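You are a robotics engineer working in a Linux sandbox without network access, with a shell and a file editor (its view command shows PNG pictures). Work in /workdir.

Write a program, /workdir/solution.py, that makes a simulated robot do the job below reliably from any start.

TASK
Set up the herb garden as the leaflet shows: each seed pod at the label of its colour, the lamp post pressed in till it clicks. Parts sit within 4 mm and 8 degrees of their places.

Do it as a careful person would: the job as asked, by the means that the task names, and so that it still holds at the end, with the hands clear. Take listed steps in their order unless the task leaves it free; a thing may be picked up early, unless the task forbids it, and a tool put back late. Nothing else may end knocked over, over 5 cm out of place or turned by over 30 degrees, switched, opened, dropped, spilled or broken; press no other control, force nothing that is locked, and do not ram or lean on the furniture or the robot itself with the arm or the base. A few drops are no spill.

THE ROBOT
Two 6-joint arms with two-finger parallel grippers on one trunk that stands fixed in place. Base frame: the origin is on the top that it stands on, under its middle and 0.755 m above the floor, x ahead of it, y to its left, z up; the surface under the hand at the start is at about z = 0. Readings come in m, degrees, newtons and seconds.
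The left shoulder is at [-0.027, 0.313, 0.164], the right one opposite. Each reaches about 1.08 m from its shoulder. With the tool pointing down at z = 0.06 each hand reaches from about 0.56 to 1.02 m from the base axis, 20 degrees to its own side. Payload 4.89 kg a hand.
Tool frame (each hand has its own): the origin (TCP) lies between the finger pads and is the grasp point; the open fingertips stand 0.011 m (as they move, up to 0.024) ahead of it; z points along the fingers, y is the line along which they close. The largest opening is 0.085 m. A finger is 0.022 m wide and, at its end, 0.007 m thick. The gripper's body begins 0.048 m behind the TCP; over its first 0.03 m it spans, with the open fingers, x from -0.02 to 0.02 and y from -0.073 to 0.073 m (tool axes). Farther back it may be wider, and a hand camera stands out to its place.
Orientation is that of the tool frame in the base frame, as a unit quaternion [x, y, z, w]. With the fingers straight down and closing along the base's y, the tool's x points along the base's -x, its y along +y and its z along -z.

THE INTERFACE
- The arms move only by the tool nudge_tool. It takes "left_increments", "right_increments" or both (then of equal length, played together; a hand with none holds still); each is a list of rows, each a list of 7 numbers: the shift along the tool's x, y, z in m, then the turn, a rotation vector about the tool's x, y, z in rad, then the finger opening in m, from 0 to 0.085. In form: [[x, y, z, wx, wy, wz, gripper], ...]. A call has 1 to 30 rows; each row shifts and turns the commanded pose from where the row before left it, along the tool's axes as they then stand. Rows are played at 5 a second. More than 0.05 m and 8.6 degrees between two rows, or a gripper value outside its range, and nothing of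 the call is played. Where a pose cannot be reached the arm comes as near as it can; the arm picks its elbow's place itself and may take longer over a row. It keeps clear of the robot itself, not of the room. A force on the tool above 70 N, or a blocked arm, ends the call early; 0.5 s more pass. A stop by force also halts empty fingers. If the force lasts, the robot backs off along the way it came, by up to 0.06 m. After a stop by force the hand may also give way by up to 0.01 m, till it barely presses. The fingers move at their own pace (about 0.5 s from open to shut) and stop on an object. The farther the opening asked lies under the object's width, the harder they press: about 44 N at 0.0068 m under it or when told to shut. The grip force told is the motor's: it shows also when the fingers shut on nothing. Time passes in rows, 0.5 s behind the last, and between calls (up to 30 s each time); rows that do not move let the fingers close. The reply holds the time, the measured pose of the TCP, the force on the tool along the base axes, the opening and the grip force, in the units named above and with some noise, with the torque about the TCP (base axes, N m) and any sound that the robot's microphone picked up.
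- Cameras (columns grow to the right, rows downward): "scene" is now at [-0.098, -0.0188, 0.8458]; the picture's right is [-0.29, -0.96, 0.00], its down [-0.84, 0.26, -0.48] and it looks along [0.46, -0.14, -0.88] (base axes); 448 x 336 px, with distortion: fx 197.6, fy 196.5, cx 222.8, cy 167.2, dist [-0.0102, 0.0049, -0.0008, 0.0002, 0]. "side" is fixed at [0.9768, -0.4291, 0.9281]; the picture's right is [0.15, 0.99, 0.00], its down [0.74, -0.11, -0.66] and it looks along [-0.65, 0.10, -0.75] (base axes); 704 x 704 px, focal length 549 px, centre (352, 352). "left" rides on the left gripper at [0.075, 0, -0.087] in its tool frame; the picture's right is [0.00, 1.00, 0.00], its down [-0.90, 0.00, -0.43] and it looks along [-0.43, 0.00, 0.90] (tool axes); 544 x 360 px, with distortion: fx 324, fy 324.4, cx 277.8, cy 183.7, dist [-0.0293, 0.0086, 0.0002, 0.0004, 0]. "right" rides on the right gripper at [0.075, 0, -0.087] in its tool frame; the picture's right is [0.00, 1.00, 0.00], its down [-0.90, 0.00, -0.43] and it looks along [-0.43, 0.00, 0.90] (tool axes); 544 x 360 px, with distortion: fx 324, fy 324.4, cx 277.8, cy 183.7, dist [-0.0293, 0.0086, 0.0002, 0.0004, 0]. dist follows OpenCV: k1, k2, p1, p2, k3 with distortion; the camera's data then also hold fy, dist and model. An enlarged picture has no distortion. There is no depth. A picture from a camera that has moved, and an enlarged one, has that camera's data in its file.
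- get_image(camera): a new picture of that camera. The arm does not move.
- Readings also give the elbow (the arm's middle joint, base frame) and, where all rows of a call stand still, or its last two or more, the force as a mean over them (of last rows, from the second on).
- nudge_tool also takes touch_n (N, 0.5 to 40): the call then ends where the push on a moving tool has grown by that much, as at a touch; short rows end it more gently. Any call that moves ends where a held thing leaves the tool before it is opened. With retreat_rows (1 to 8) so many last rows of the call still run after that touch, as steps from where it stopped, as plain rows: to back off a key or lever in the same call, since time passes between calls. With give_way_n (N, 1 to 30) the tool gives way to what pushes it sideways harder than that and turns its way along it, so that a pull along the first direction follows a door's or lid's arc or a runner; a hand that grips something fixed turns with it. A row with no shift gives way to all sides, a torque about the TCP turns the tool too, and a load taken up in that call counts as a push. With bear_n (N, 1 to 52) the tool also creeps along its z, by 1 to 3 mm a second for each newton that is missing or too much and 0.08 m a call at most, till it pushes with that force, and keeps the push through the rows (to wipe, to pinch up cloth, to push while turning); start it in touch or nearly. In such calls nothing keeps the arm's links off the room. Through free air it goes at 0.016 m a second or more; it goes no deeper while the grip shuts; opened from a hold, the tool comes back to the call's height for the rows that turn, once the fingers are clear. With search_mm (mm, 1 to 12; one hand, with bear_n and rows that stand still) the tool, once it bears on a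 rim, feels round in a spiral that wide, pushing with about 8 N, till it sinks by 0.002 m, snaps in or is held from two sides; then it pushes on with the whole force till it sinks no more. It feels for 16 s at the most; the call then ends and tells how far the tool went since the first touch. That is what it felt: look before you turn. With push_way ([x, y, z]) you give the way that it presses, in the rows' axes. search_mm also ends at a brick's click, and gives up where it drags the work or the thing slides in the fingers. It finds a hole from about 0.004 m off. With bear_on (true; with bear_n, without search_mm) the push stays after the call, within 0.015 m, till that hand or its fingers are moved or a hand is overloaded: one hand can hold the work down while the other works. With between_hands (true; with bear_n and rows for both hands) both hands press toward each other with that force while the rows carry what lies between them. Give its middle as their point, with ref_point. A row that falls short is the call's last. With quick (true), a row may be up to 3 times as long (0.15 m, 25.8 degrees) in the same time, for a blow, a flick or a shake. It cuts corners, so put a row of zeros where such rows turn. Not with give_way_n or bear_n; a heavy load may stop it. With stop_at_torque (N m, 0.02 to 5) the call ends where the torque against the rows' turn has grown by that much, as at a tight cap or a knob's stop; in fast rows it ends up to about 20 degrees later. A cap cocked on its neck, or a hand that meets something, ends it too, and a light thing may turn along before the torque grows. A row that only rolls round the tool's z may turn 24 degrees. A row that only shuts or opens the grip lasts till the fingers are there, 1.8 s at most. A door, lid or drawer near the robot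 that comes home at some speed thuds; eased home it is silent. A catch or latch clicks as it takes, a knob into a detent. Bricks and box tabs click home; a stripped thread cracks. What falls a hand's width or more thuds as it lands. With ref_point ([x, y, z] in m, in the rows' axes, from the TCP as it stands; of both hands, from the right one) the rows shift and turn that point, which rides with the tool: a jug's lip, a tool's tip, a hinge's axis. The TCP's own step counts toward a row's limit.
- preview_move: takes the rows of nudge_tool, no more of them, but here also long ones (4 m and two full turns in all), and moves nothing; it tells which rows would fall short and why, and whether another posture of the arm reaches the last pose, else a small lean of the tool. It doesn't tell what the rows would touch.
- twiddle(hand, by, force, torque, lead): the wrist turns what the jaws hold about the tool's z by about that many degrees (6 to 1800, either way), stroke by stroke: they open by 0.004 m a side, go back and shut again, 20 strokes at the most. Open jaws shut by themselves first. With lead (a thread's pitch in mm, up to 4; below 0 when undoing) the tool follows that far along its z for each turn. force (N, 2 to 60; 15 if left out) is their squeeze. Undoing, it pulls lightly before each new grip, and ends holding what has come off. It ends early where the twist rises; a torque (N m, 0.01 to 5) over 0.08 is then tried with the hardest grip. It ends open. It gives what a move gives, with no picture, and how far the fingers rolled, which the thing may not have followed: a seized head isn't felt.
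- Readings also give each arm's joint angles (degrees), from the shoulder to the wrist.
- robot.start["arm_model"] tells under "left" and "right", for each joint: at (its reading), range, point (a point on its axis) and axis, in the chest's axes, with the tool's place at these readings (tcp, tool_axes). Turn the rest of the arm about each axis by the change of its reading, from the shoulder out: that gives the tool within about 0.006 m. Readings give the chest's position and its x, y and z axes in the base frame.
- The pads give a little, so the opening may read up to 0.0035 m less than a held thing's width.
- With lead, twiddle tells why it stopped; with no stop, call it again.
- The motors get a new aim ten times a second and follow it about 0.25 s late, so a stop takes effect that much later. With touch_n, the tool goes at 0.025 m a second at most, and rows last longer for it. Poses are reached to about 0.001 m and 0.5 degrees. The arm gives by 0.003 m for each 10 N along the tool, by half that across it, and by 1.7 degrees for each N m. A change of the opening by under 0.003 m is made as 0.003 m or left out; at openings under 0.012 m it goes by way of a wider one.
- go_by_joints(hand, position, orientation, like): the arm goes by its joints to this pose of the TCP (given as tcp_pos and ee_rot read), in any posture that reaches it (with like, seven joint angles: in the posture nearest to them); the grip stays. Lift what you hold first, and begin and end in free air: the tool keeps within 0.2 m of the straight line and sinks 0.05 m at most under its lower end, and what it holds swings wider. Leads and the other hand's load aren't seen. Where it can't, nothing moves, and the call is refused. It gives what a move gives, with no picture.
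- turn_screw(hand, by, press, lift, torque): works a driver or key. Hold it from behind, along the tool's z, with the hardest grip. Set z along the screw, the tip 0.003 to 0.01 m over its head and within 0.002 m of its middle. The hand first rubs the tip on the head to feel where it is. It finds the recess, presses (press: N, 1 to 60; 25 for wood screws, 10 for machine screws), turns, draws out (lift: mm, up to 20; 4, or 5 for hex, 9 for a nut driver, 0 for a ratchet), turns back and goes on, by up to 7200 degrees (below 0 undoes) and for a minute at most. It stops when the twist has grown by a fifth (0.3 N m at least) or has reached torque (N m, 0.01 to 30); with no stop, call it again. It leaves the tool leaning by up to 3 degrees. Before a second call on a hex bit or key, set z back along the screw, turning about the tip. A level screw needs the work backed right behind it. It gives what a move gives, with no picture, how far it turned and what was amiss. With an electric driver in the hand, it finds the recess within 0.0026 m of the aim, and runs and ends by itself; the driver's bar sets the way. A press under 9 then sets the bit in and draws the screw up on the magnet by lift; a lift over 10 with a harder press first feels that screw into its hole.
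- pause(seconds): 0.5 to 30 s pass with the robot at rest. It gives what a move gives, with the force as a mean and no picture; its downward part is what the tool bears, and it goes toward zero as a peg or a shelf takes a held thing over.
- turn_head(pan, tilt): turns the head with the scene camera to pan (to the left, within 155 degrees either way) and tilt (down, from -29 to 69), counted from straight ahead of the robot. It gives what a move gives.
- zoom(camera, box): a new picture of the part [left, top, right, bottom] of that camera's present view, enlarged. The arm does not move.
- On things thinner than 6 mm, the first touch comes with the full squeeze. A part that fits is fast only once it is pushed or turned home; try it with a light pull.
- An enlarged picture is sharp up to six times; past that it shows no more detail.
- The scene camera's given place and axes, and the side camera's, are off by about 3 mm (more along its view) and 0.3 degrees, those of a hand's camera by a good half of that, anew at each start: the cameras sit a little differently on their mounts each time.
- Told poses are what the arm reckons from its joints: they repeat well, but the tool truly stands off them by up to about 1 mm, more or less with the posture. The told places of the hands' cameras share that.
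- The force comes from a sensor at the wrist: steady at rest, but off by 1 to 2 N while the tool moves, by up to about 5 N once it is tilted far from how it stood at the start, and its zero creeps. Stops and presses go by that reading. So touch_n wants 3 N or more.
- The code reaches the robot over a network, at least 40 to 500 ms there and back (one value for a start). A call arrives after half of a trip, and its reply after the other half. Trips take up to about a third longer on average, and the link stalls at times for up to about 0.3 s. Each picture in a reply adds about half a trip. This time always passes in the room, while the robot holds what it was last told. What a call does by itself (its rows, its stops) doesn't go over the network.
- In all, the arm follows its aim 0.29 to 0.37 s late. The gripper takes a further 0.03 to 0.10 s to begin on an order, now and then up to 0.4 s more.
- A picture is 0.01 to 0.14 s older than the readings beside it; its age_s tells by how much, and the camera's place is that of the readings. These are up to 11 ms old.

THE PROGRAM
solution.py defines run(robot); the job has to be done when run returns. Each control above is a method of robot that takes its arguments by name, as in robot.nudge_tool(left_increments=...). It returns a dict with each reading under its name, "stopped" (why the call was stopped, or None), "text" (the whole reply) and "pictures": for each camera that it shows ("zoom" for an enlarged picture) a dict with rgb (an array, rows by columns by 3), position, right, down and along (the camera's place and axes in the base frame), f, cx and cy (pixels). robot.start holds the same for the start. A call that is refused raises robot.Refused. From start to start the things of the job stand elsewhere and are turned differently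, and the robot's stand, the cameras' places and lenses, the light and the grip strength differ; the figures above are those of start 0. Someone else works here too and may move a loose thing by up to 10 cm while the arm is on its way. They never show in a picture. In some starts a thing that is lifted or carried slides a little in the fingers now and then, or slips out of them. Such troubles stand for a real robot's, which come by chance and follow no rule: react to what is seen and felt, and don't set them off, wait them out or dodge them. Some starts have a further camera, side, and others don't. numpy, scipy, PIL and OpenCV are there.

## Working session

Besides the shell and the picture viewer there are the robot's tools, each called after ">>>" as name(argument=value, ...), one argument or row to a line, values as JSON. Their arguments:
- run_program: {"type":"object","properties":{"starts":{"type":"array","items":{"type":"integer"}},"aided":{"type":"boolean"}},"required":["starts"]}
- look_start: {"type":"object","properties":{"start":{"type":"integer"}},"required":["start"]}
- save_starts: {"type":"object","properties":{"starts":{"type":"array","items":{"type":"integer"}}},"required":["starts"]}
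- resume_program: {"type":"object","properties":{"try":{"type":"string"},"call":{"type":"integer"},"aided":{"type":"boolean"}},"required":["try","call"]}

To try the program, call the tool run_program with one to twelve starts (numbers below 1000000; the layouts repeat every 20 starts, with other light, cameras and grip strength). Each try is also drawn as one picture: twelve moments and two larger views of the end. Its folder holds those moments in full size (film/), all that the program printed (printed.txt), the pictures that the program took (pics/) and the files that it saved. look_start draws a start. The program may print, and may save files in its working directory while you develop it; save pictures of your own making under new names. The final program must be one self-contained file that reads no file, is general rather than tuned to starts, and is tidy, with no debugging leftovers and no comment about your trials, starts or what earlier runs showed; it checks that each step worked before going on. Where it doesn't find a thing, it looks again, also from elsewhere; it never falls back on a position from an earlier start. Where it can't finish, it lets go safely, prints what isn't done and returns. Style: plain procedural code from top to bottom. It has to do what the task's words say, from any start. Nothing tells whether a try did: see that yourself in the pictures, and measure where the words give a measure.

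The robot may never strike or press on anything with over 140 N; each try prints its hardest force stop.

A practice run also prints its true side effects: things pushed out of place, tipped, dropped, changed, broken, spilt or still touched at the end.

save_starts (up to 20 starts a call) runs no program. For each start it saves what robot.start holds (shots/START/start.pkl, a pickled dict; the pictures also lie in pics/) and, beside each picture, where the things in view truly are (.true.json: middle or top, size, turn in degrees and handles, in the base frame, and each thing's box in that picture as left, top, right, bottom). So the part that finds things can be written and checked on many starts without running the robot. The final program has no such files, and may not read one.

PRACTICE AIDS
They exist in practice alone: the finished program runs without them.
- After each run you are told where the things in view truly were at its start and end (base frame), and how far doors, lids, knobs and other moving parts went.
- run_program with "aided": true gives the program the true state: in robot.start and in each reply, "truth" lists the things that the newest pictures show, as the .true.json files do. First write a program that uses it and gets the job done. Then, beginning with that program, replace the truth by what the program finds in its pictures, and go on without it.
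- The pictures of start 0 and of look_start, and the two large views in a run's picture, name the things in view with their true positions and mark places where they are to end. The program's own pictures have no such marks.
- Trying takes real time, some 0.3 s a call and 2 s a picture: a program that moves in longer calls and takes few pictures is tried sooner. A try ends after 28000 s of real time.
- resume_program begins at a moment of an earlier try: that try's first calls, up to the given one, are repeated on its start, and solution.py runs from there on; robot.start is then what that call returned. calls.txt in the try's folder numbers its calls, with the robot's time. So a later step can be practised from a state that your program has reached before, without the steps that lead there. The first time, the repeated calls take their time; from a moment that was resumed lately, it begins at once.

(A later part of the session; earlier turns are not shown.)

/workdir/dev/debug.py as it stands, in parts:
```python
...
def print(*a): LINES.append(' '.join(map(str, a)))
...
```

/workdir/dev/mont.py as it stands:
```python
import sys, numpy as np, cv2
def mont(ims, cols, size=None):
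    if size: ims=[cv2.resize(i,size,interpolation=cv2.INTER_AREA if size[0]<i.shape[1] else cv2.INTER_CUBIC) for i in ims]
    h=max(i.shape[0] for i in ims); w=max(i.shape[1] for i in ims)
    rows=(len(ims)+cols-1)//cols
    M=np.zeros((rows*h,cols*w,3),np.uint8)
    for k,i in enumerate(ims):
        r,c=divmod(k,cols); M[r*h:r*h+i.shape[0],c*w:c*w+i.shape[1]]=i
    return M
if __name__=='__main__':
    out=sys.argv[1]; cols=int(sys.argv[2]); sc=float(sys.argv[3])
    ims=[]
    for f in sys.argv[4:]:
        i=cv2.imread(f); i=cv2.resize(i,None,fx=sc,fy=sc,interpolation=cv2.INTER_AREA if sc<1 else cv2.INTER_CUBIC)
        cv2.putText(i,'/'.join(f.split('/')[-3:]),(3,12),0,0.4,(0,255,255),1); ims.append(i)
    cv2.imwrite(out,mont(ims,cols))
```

View /workdir/tmp/m0.png

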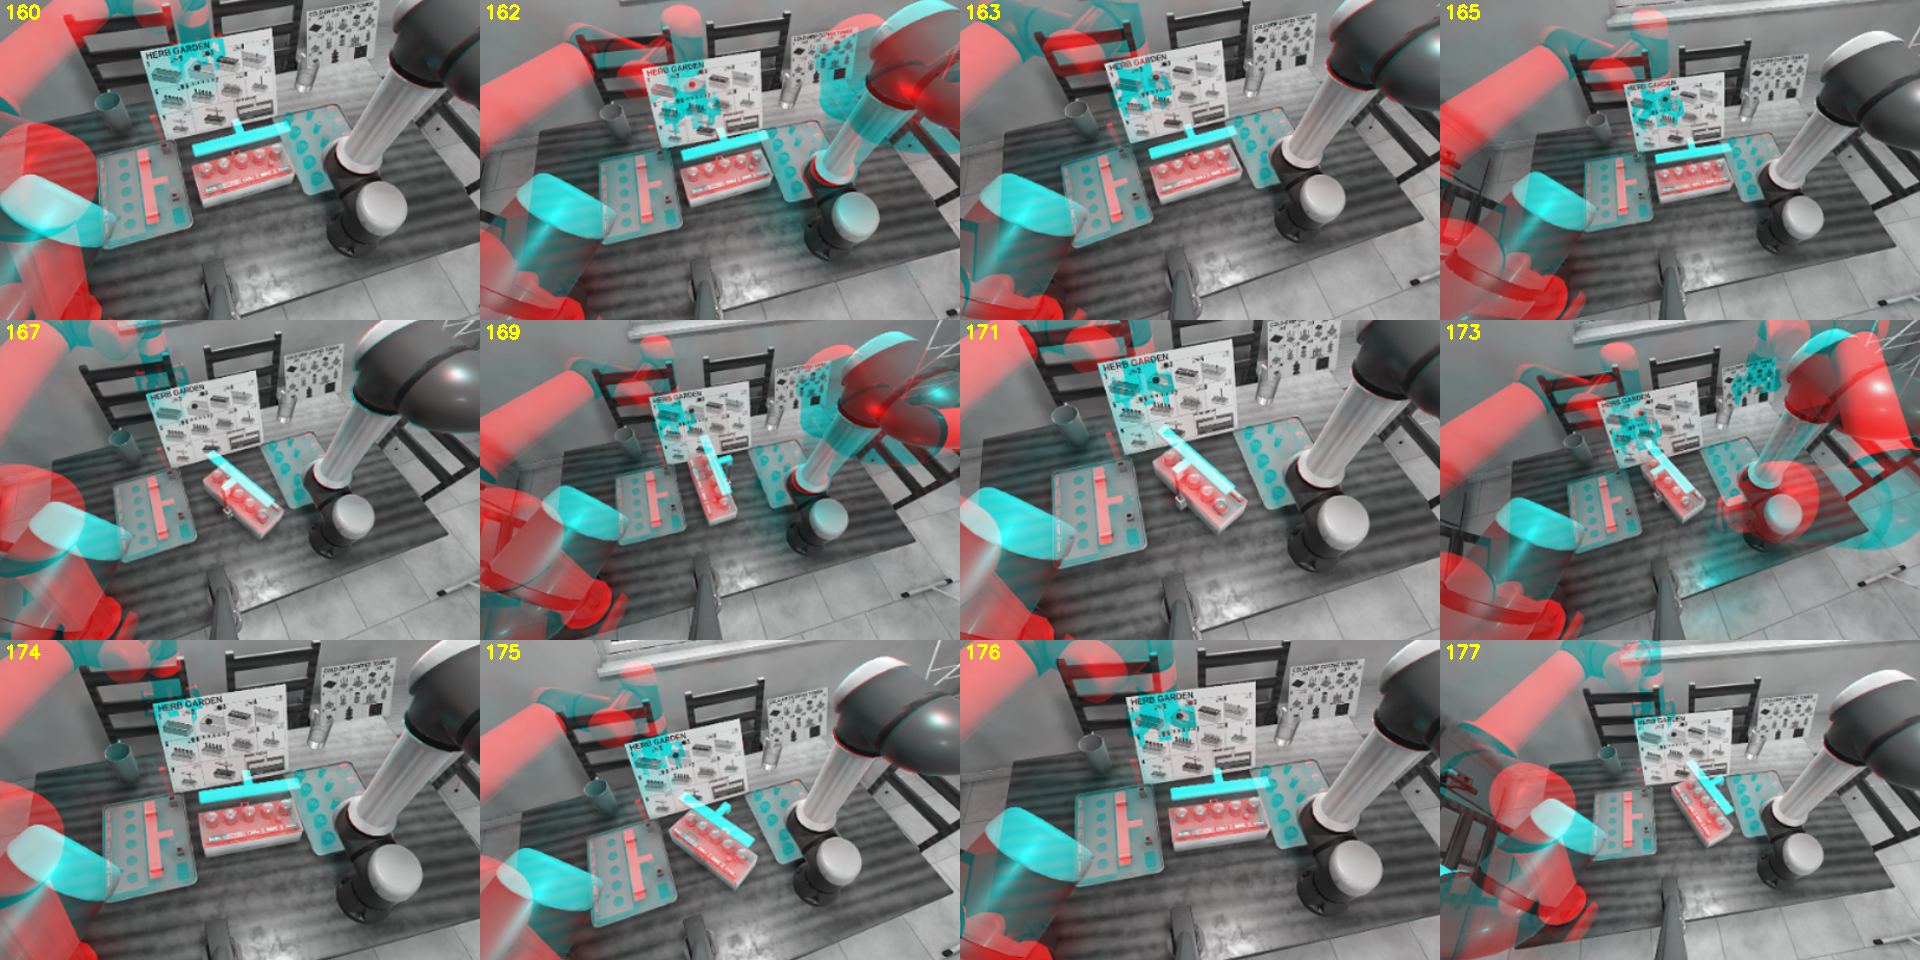

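View /workdir/tmp/m.png

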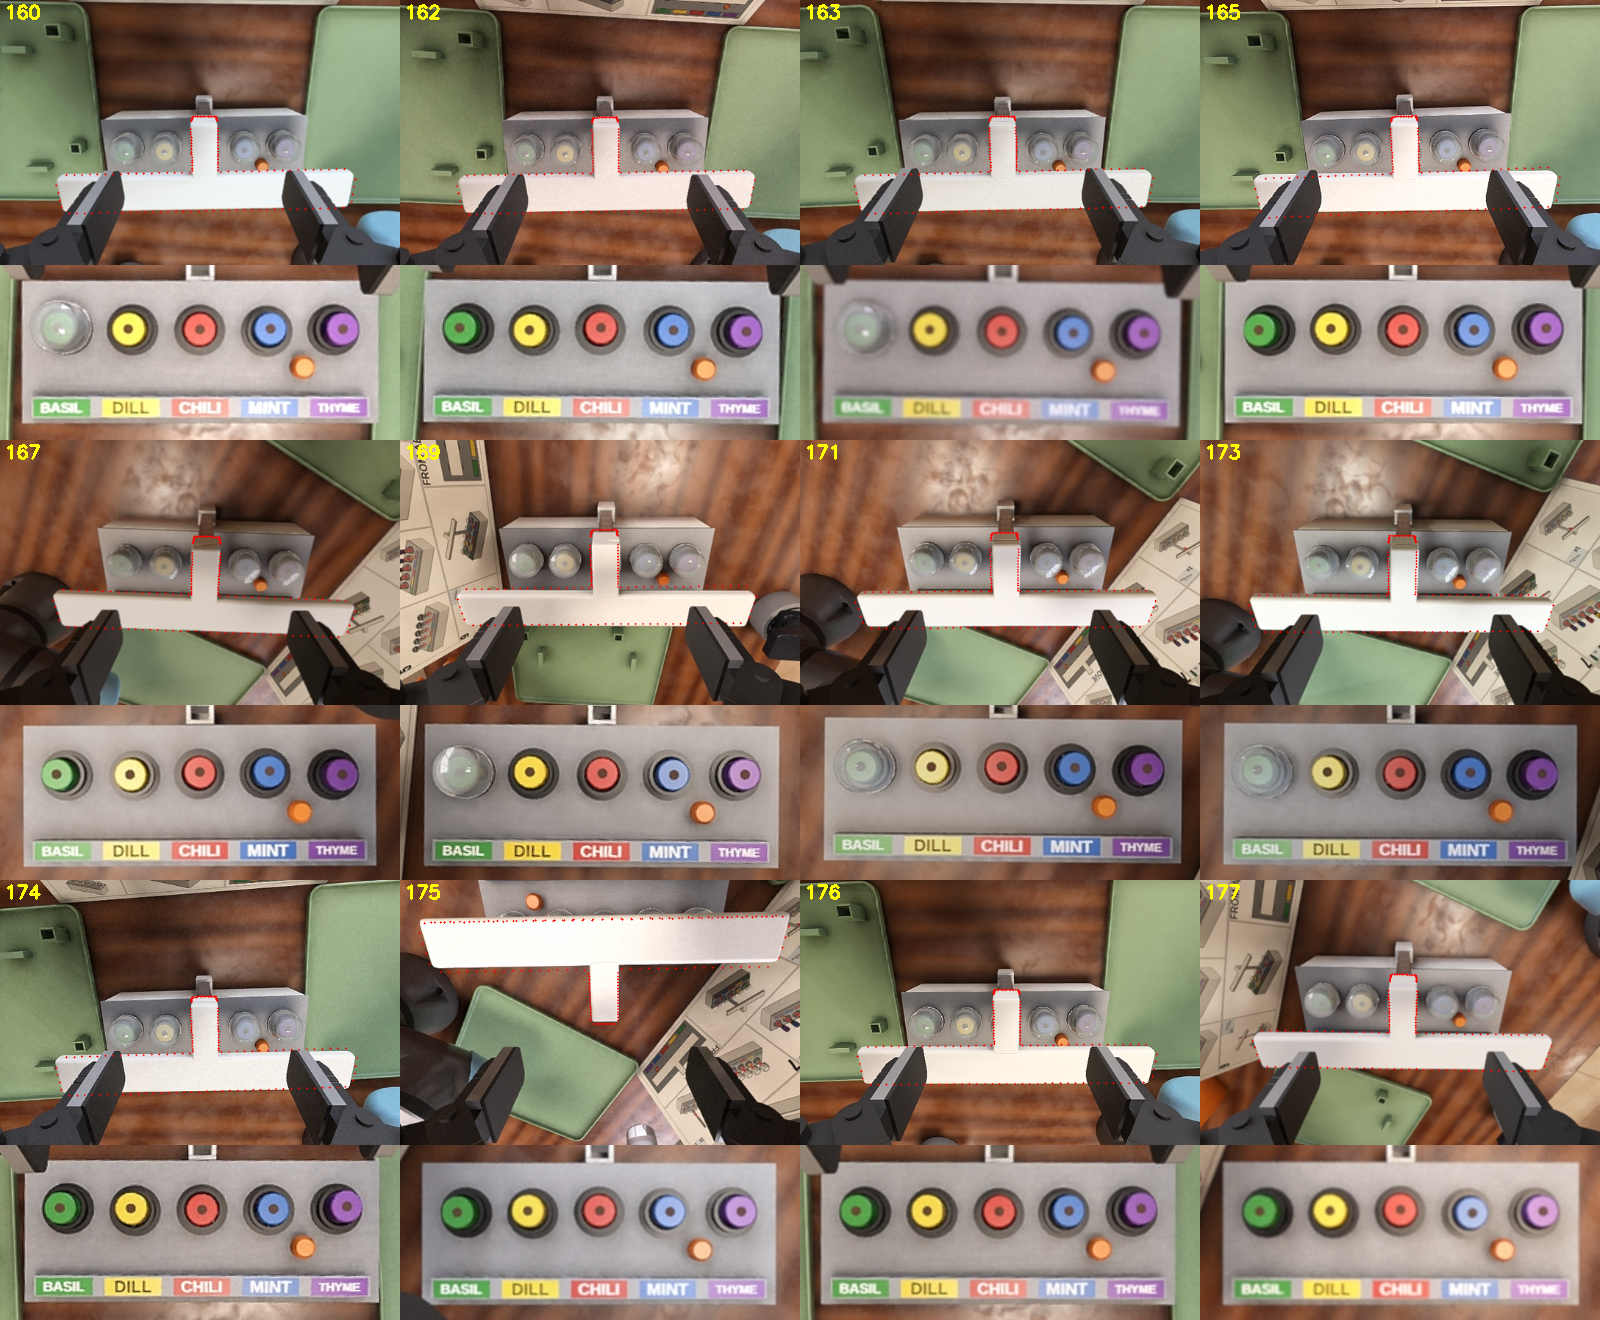

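```bash
cd /workdir; pick(){ for f in $(ls runs/038_start$1/pics/*zoom.png); do n=$(basename $f | cut -d_ -f1); if [ $((10#$n)) -ge $2 ] && [ $((10#$n)) -le $3 ]; then echo $f; fi; done; }
python dev/mont.py tmp/m.png 7 0.46 $(pick 169 572 640 | sed -n '1,3p;10,13p') $(pick 160 479 525|head -7) $(pick 163 415 459|head -7) $(pick 175 58 142| sed -n '3,5p;9p;11p;13,14p') $(pick 177 23 56| sed -n '2,3p;5,6p;8,9p;') $(pick 177 57 136 | sed -n '2,15p' ); python -c "
from PIL import Image; print(Image.open('tmp/m.png').size)"
```

```text
(1750, 1155)
```

View /workdir/tmp/m.png

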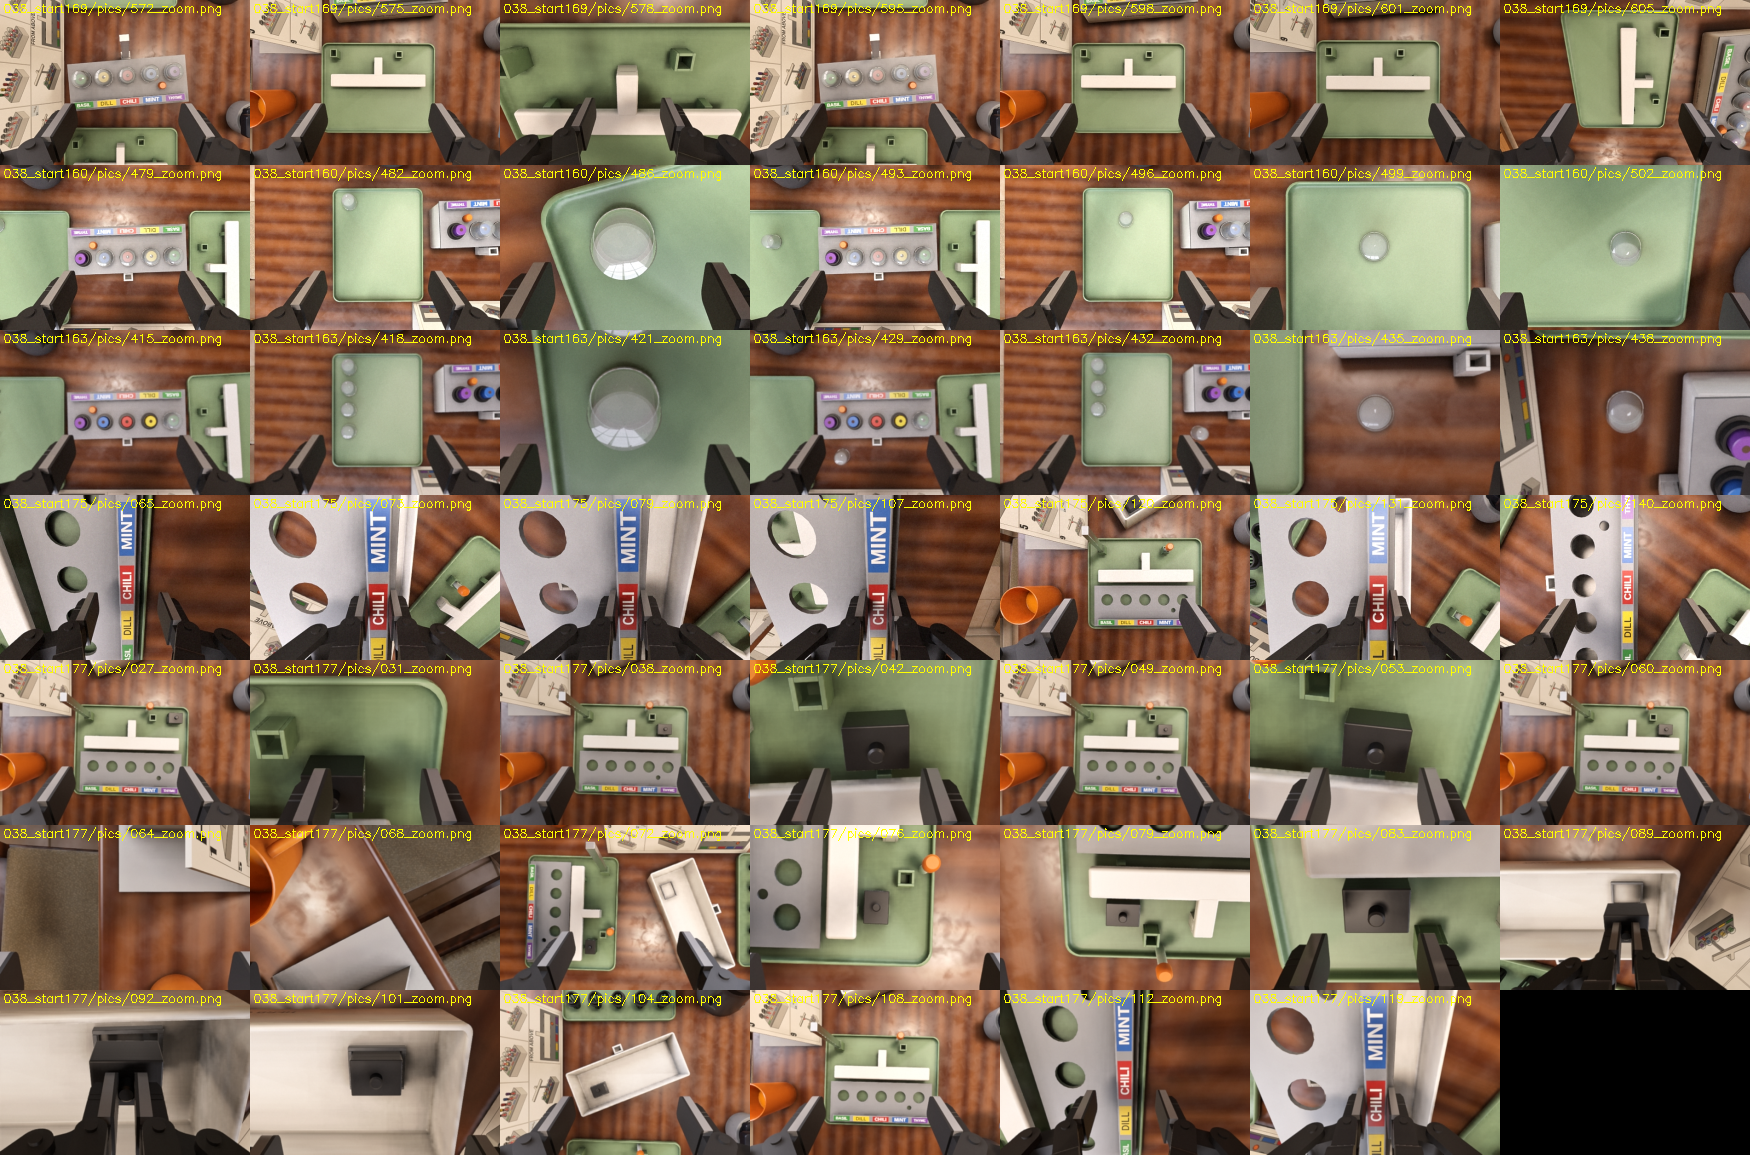

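```bash
cd /workdir; cmp solution.py runs/038_start177/solution.py && cmp solution.py runs/037_start140/solution.py && echo "solution.py is the file that ran all 24"
```

```text
solution.py is the file that ran all 24
```

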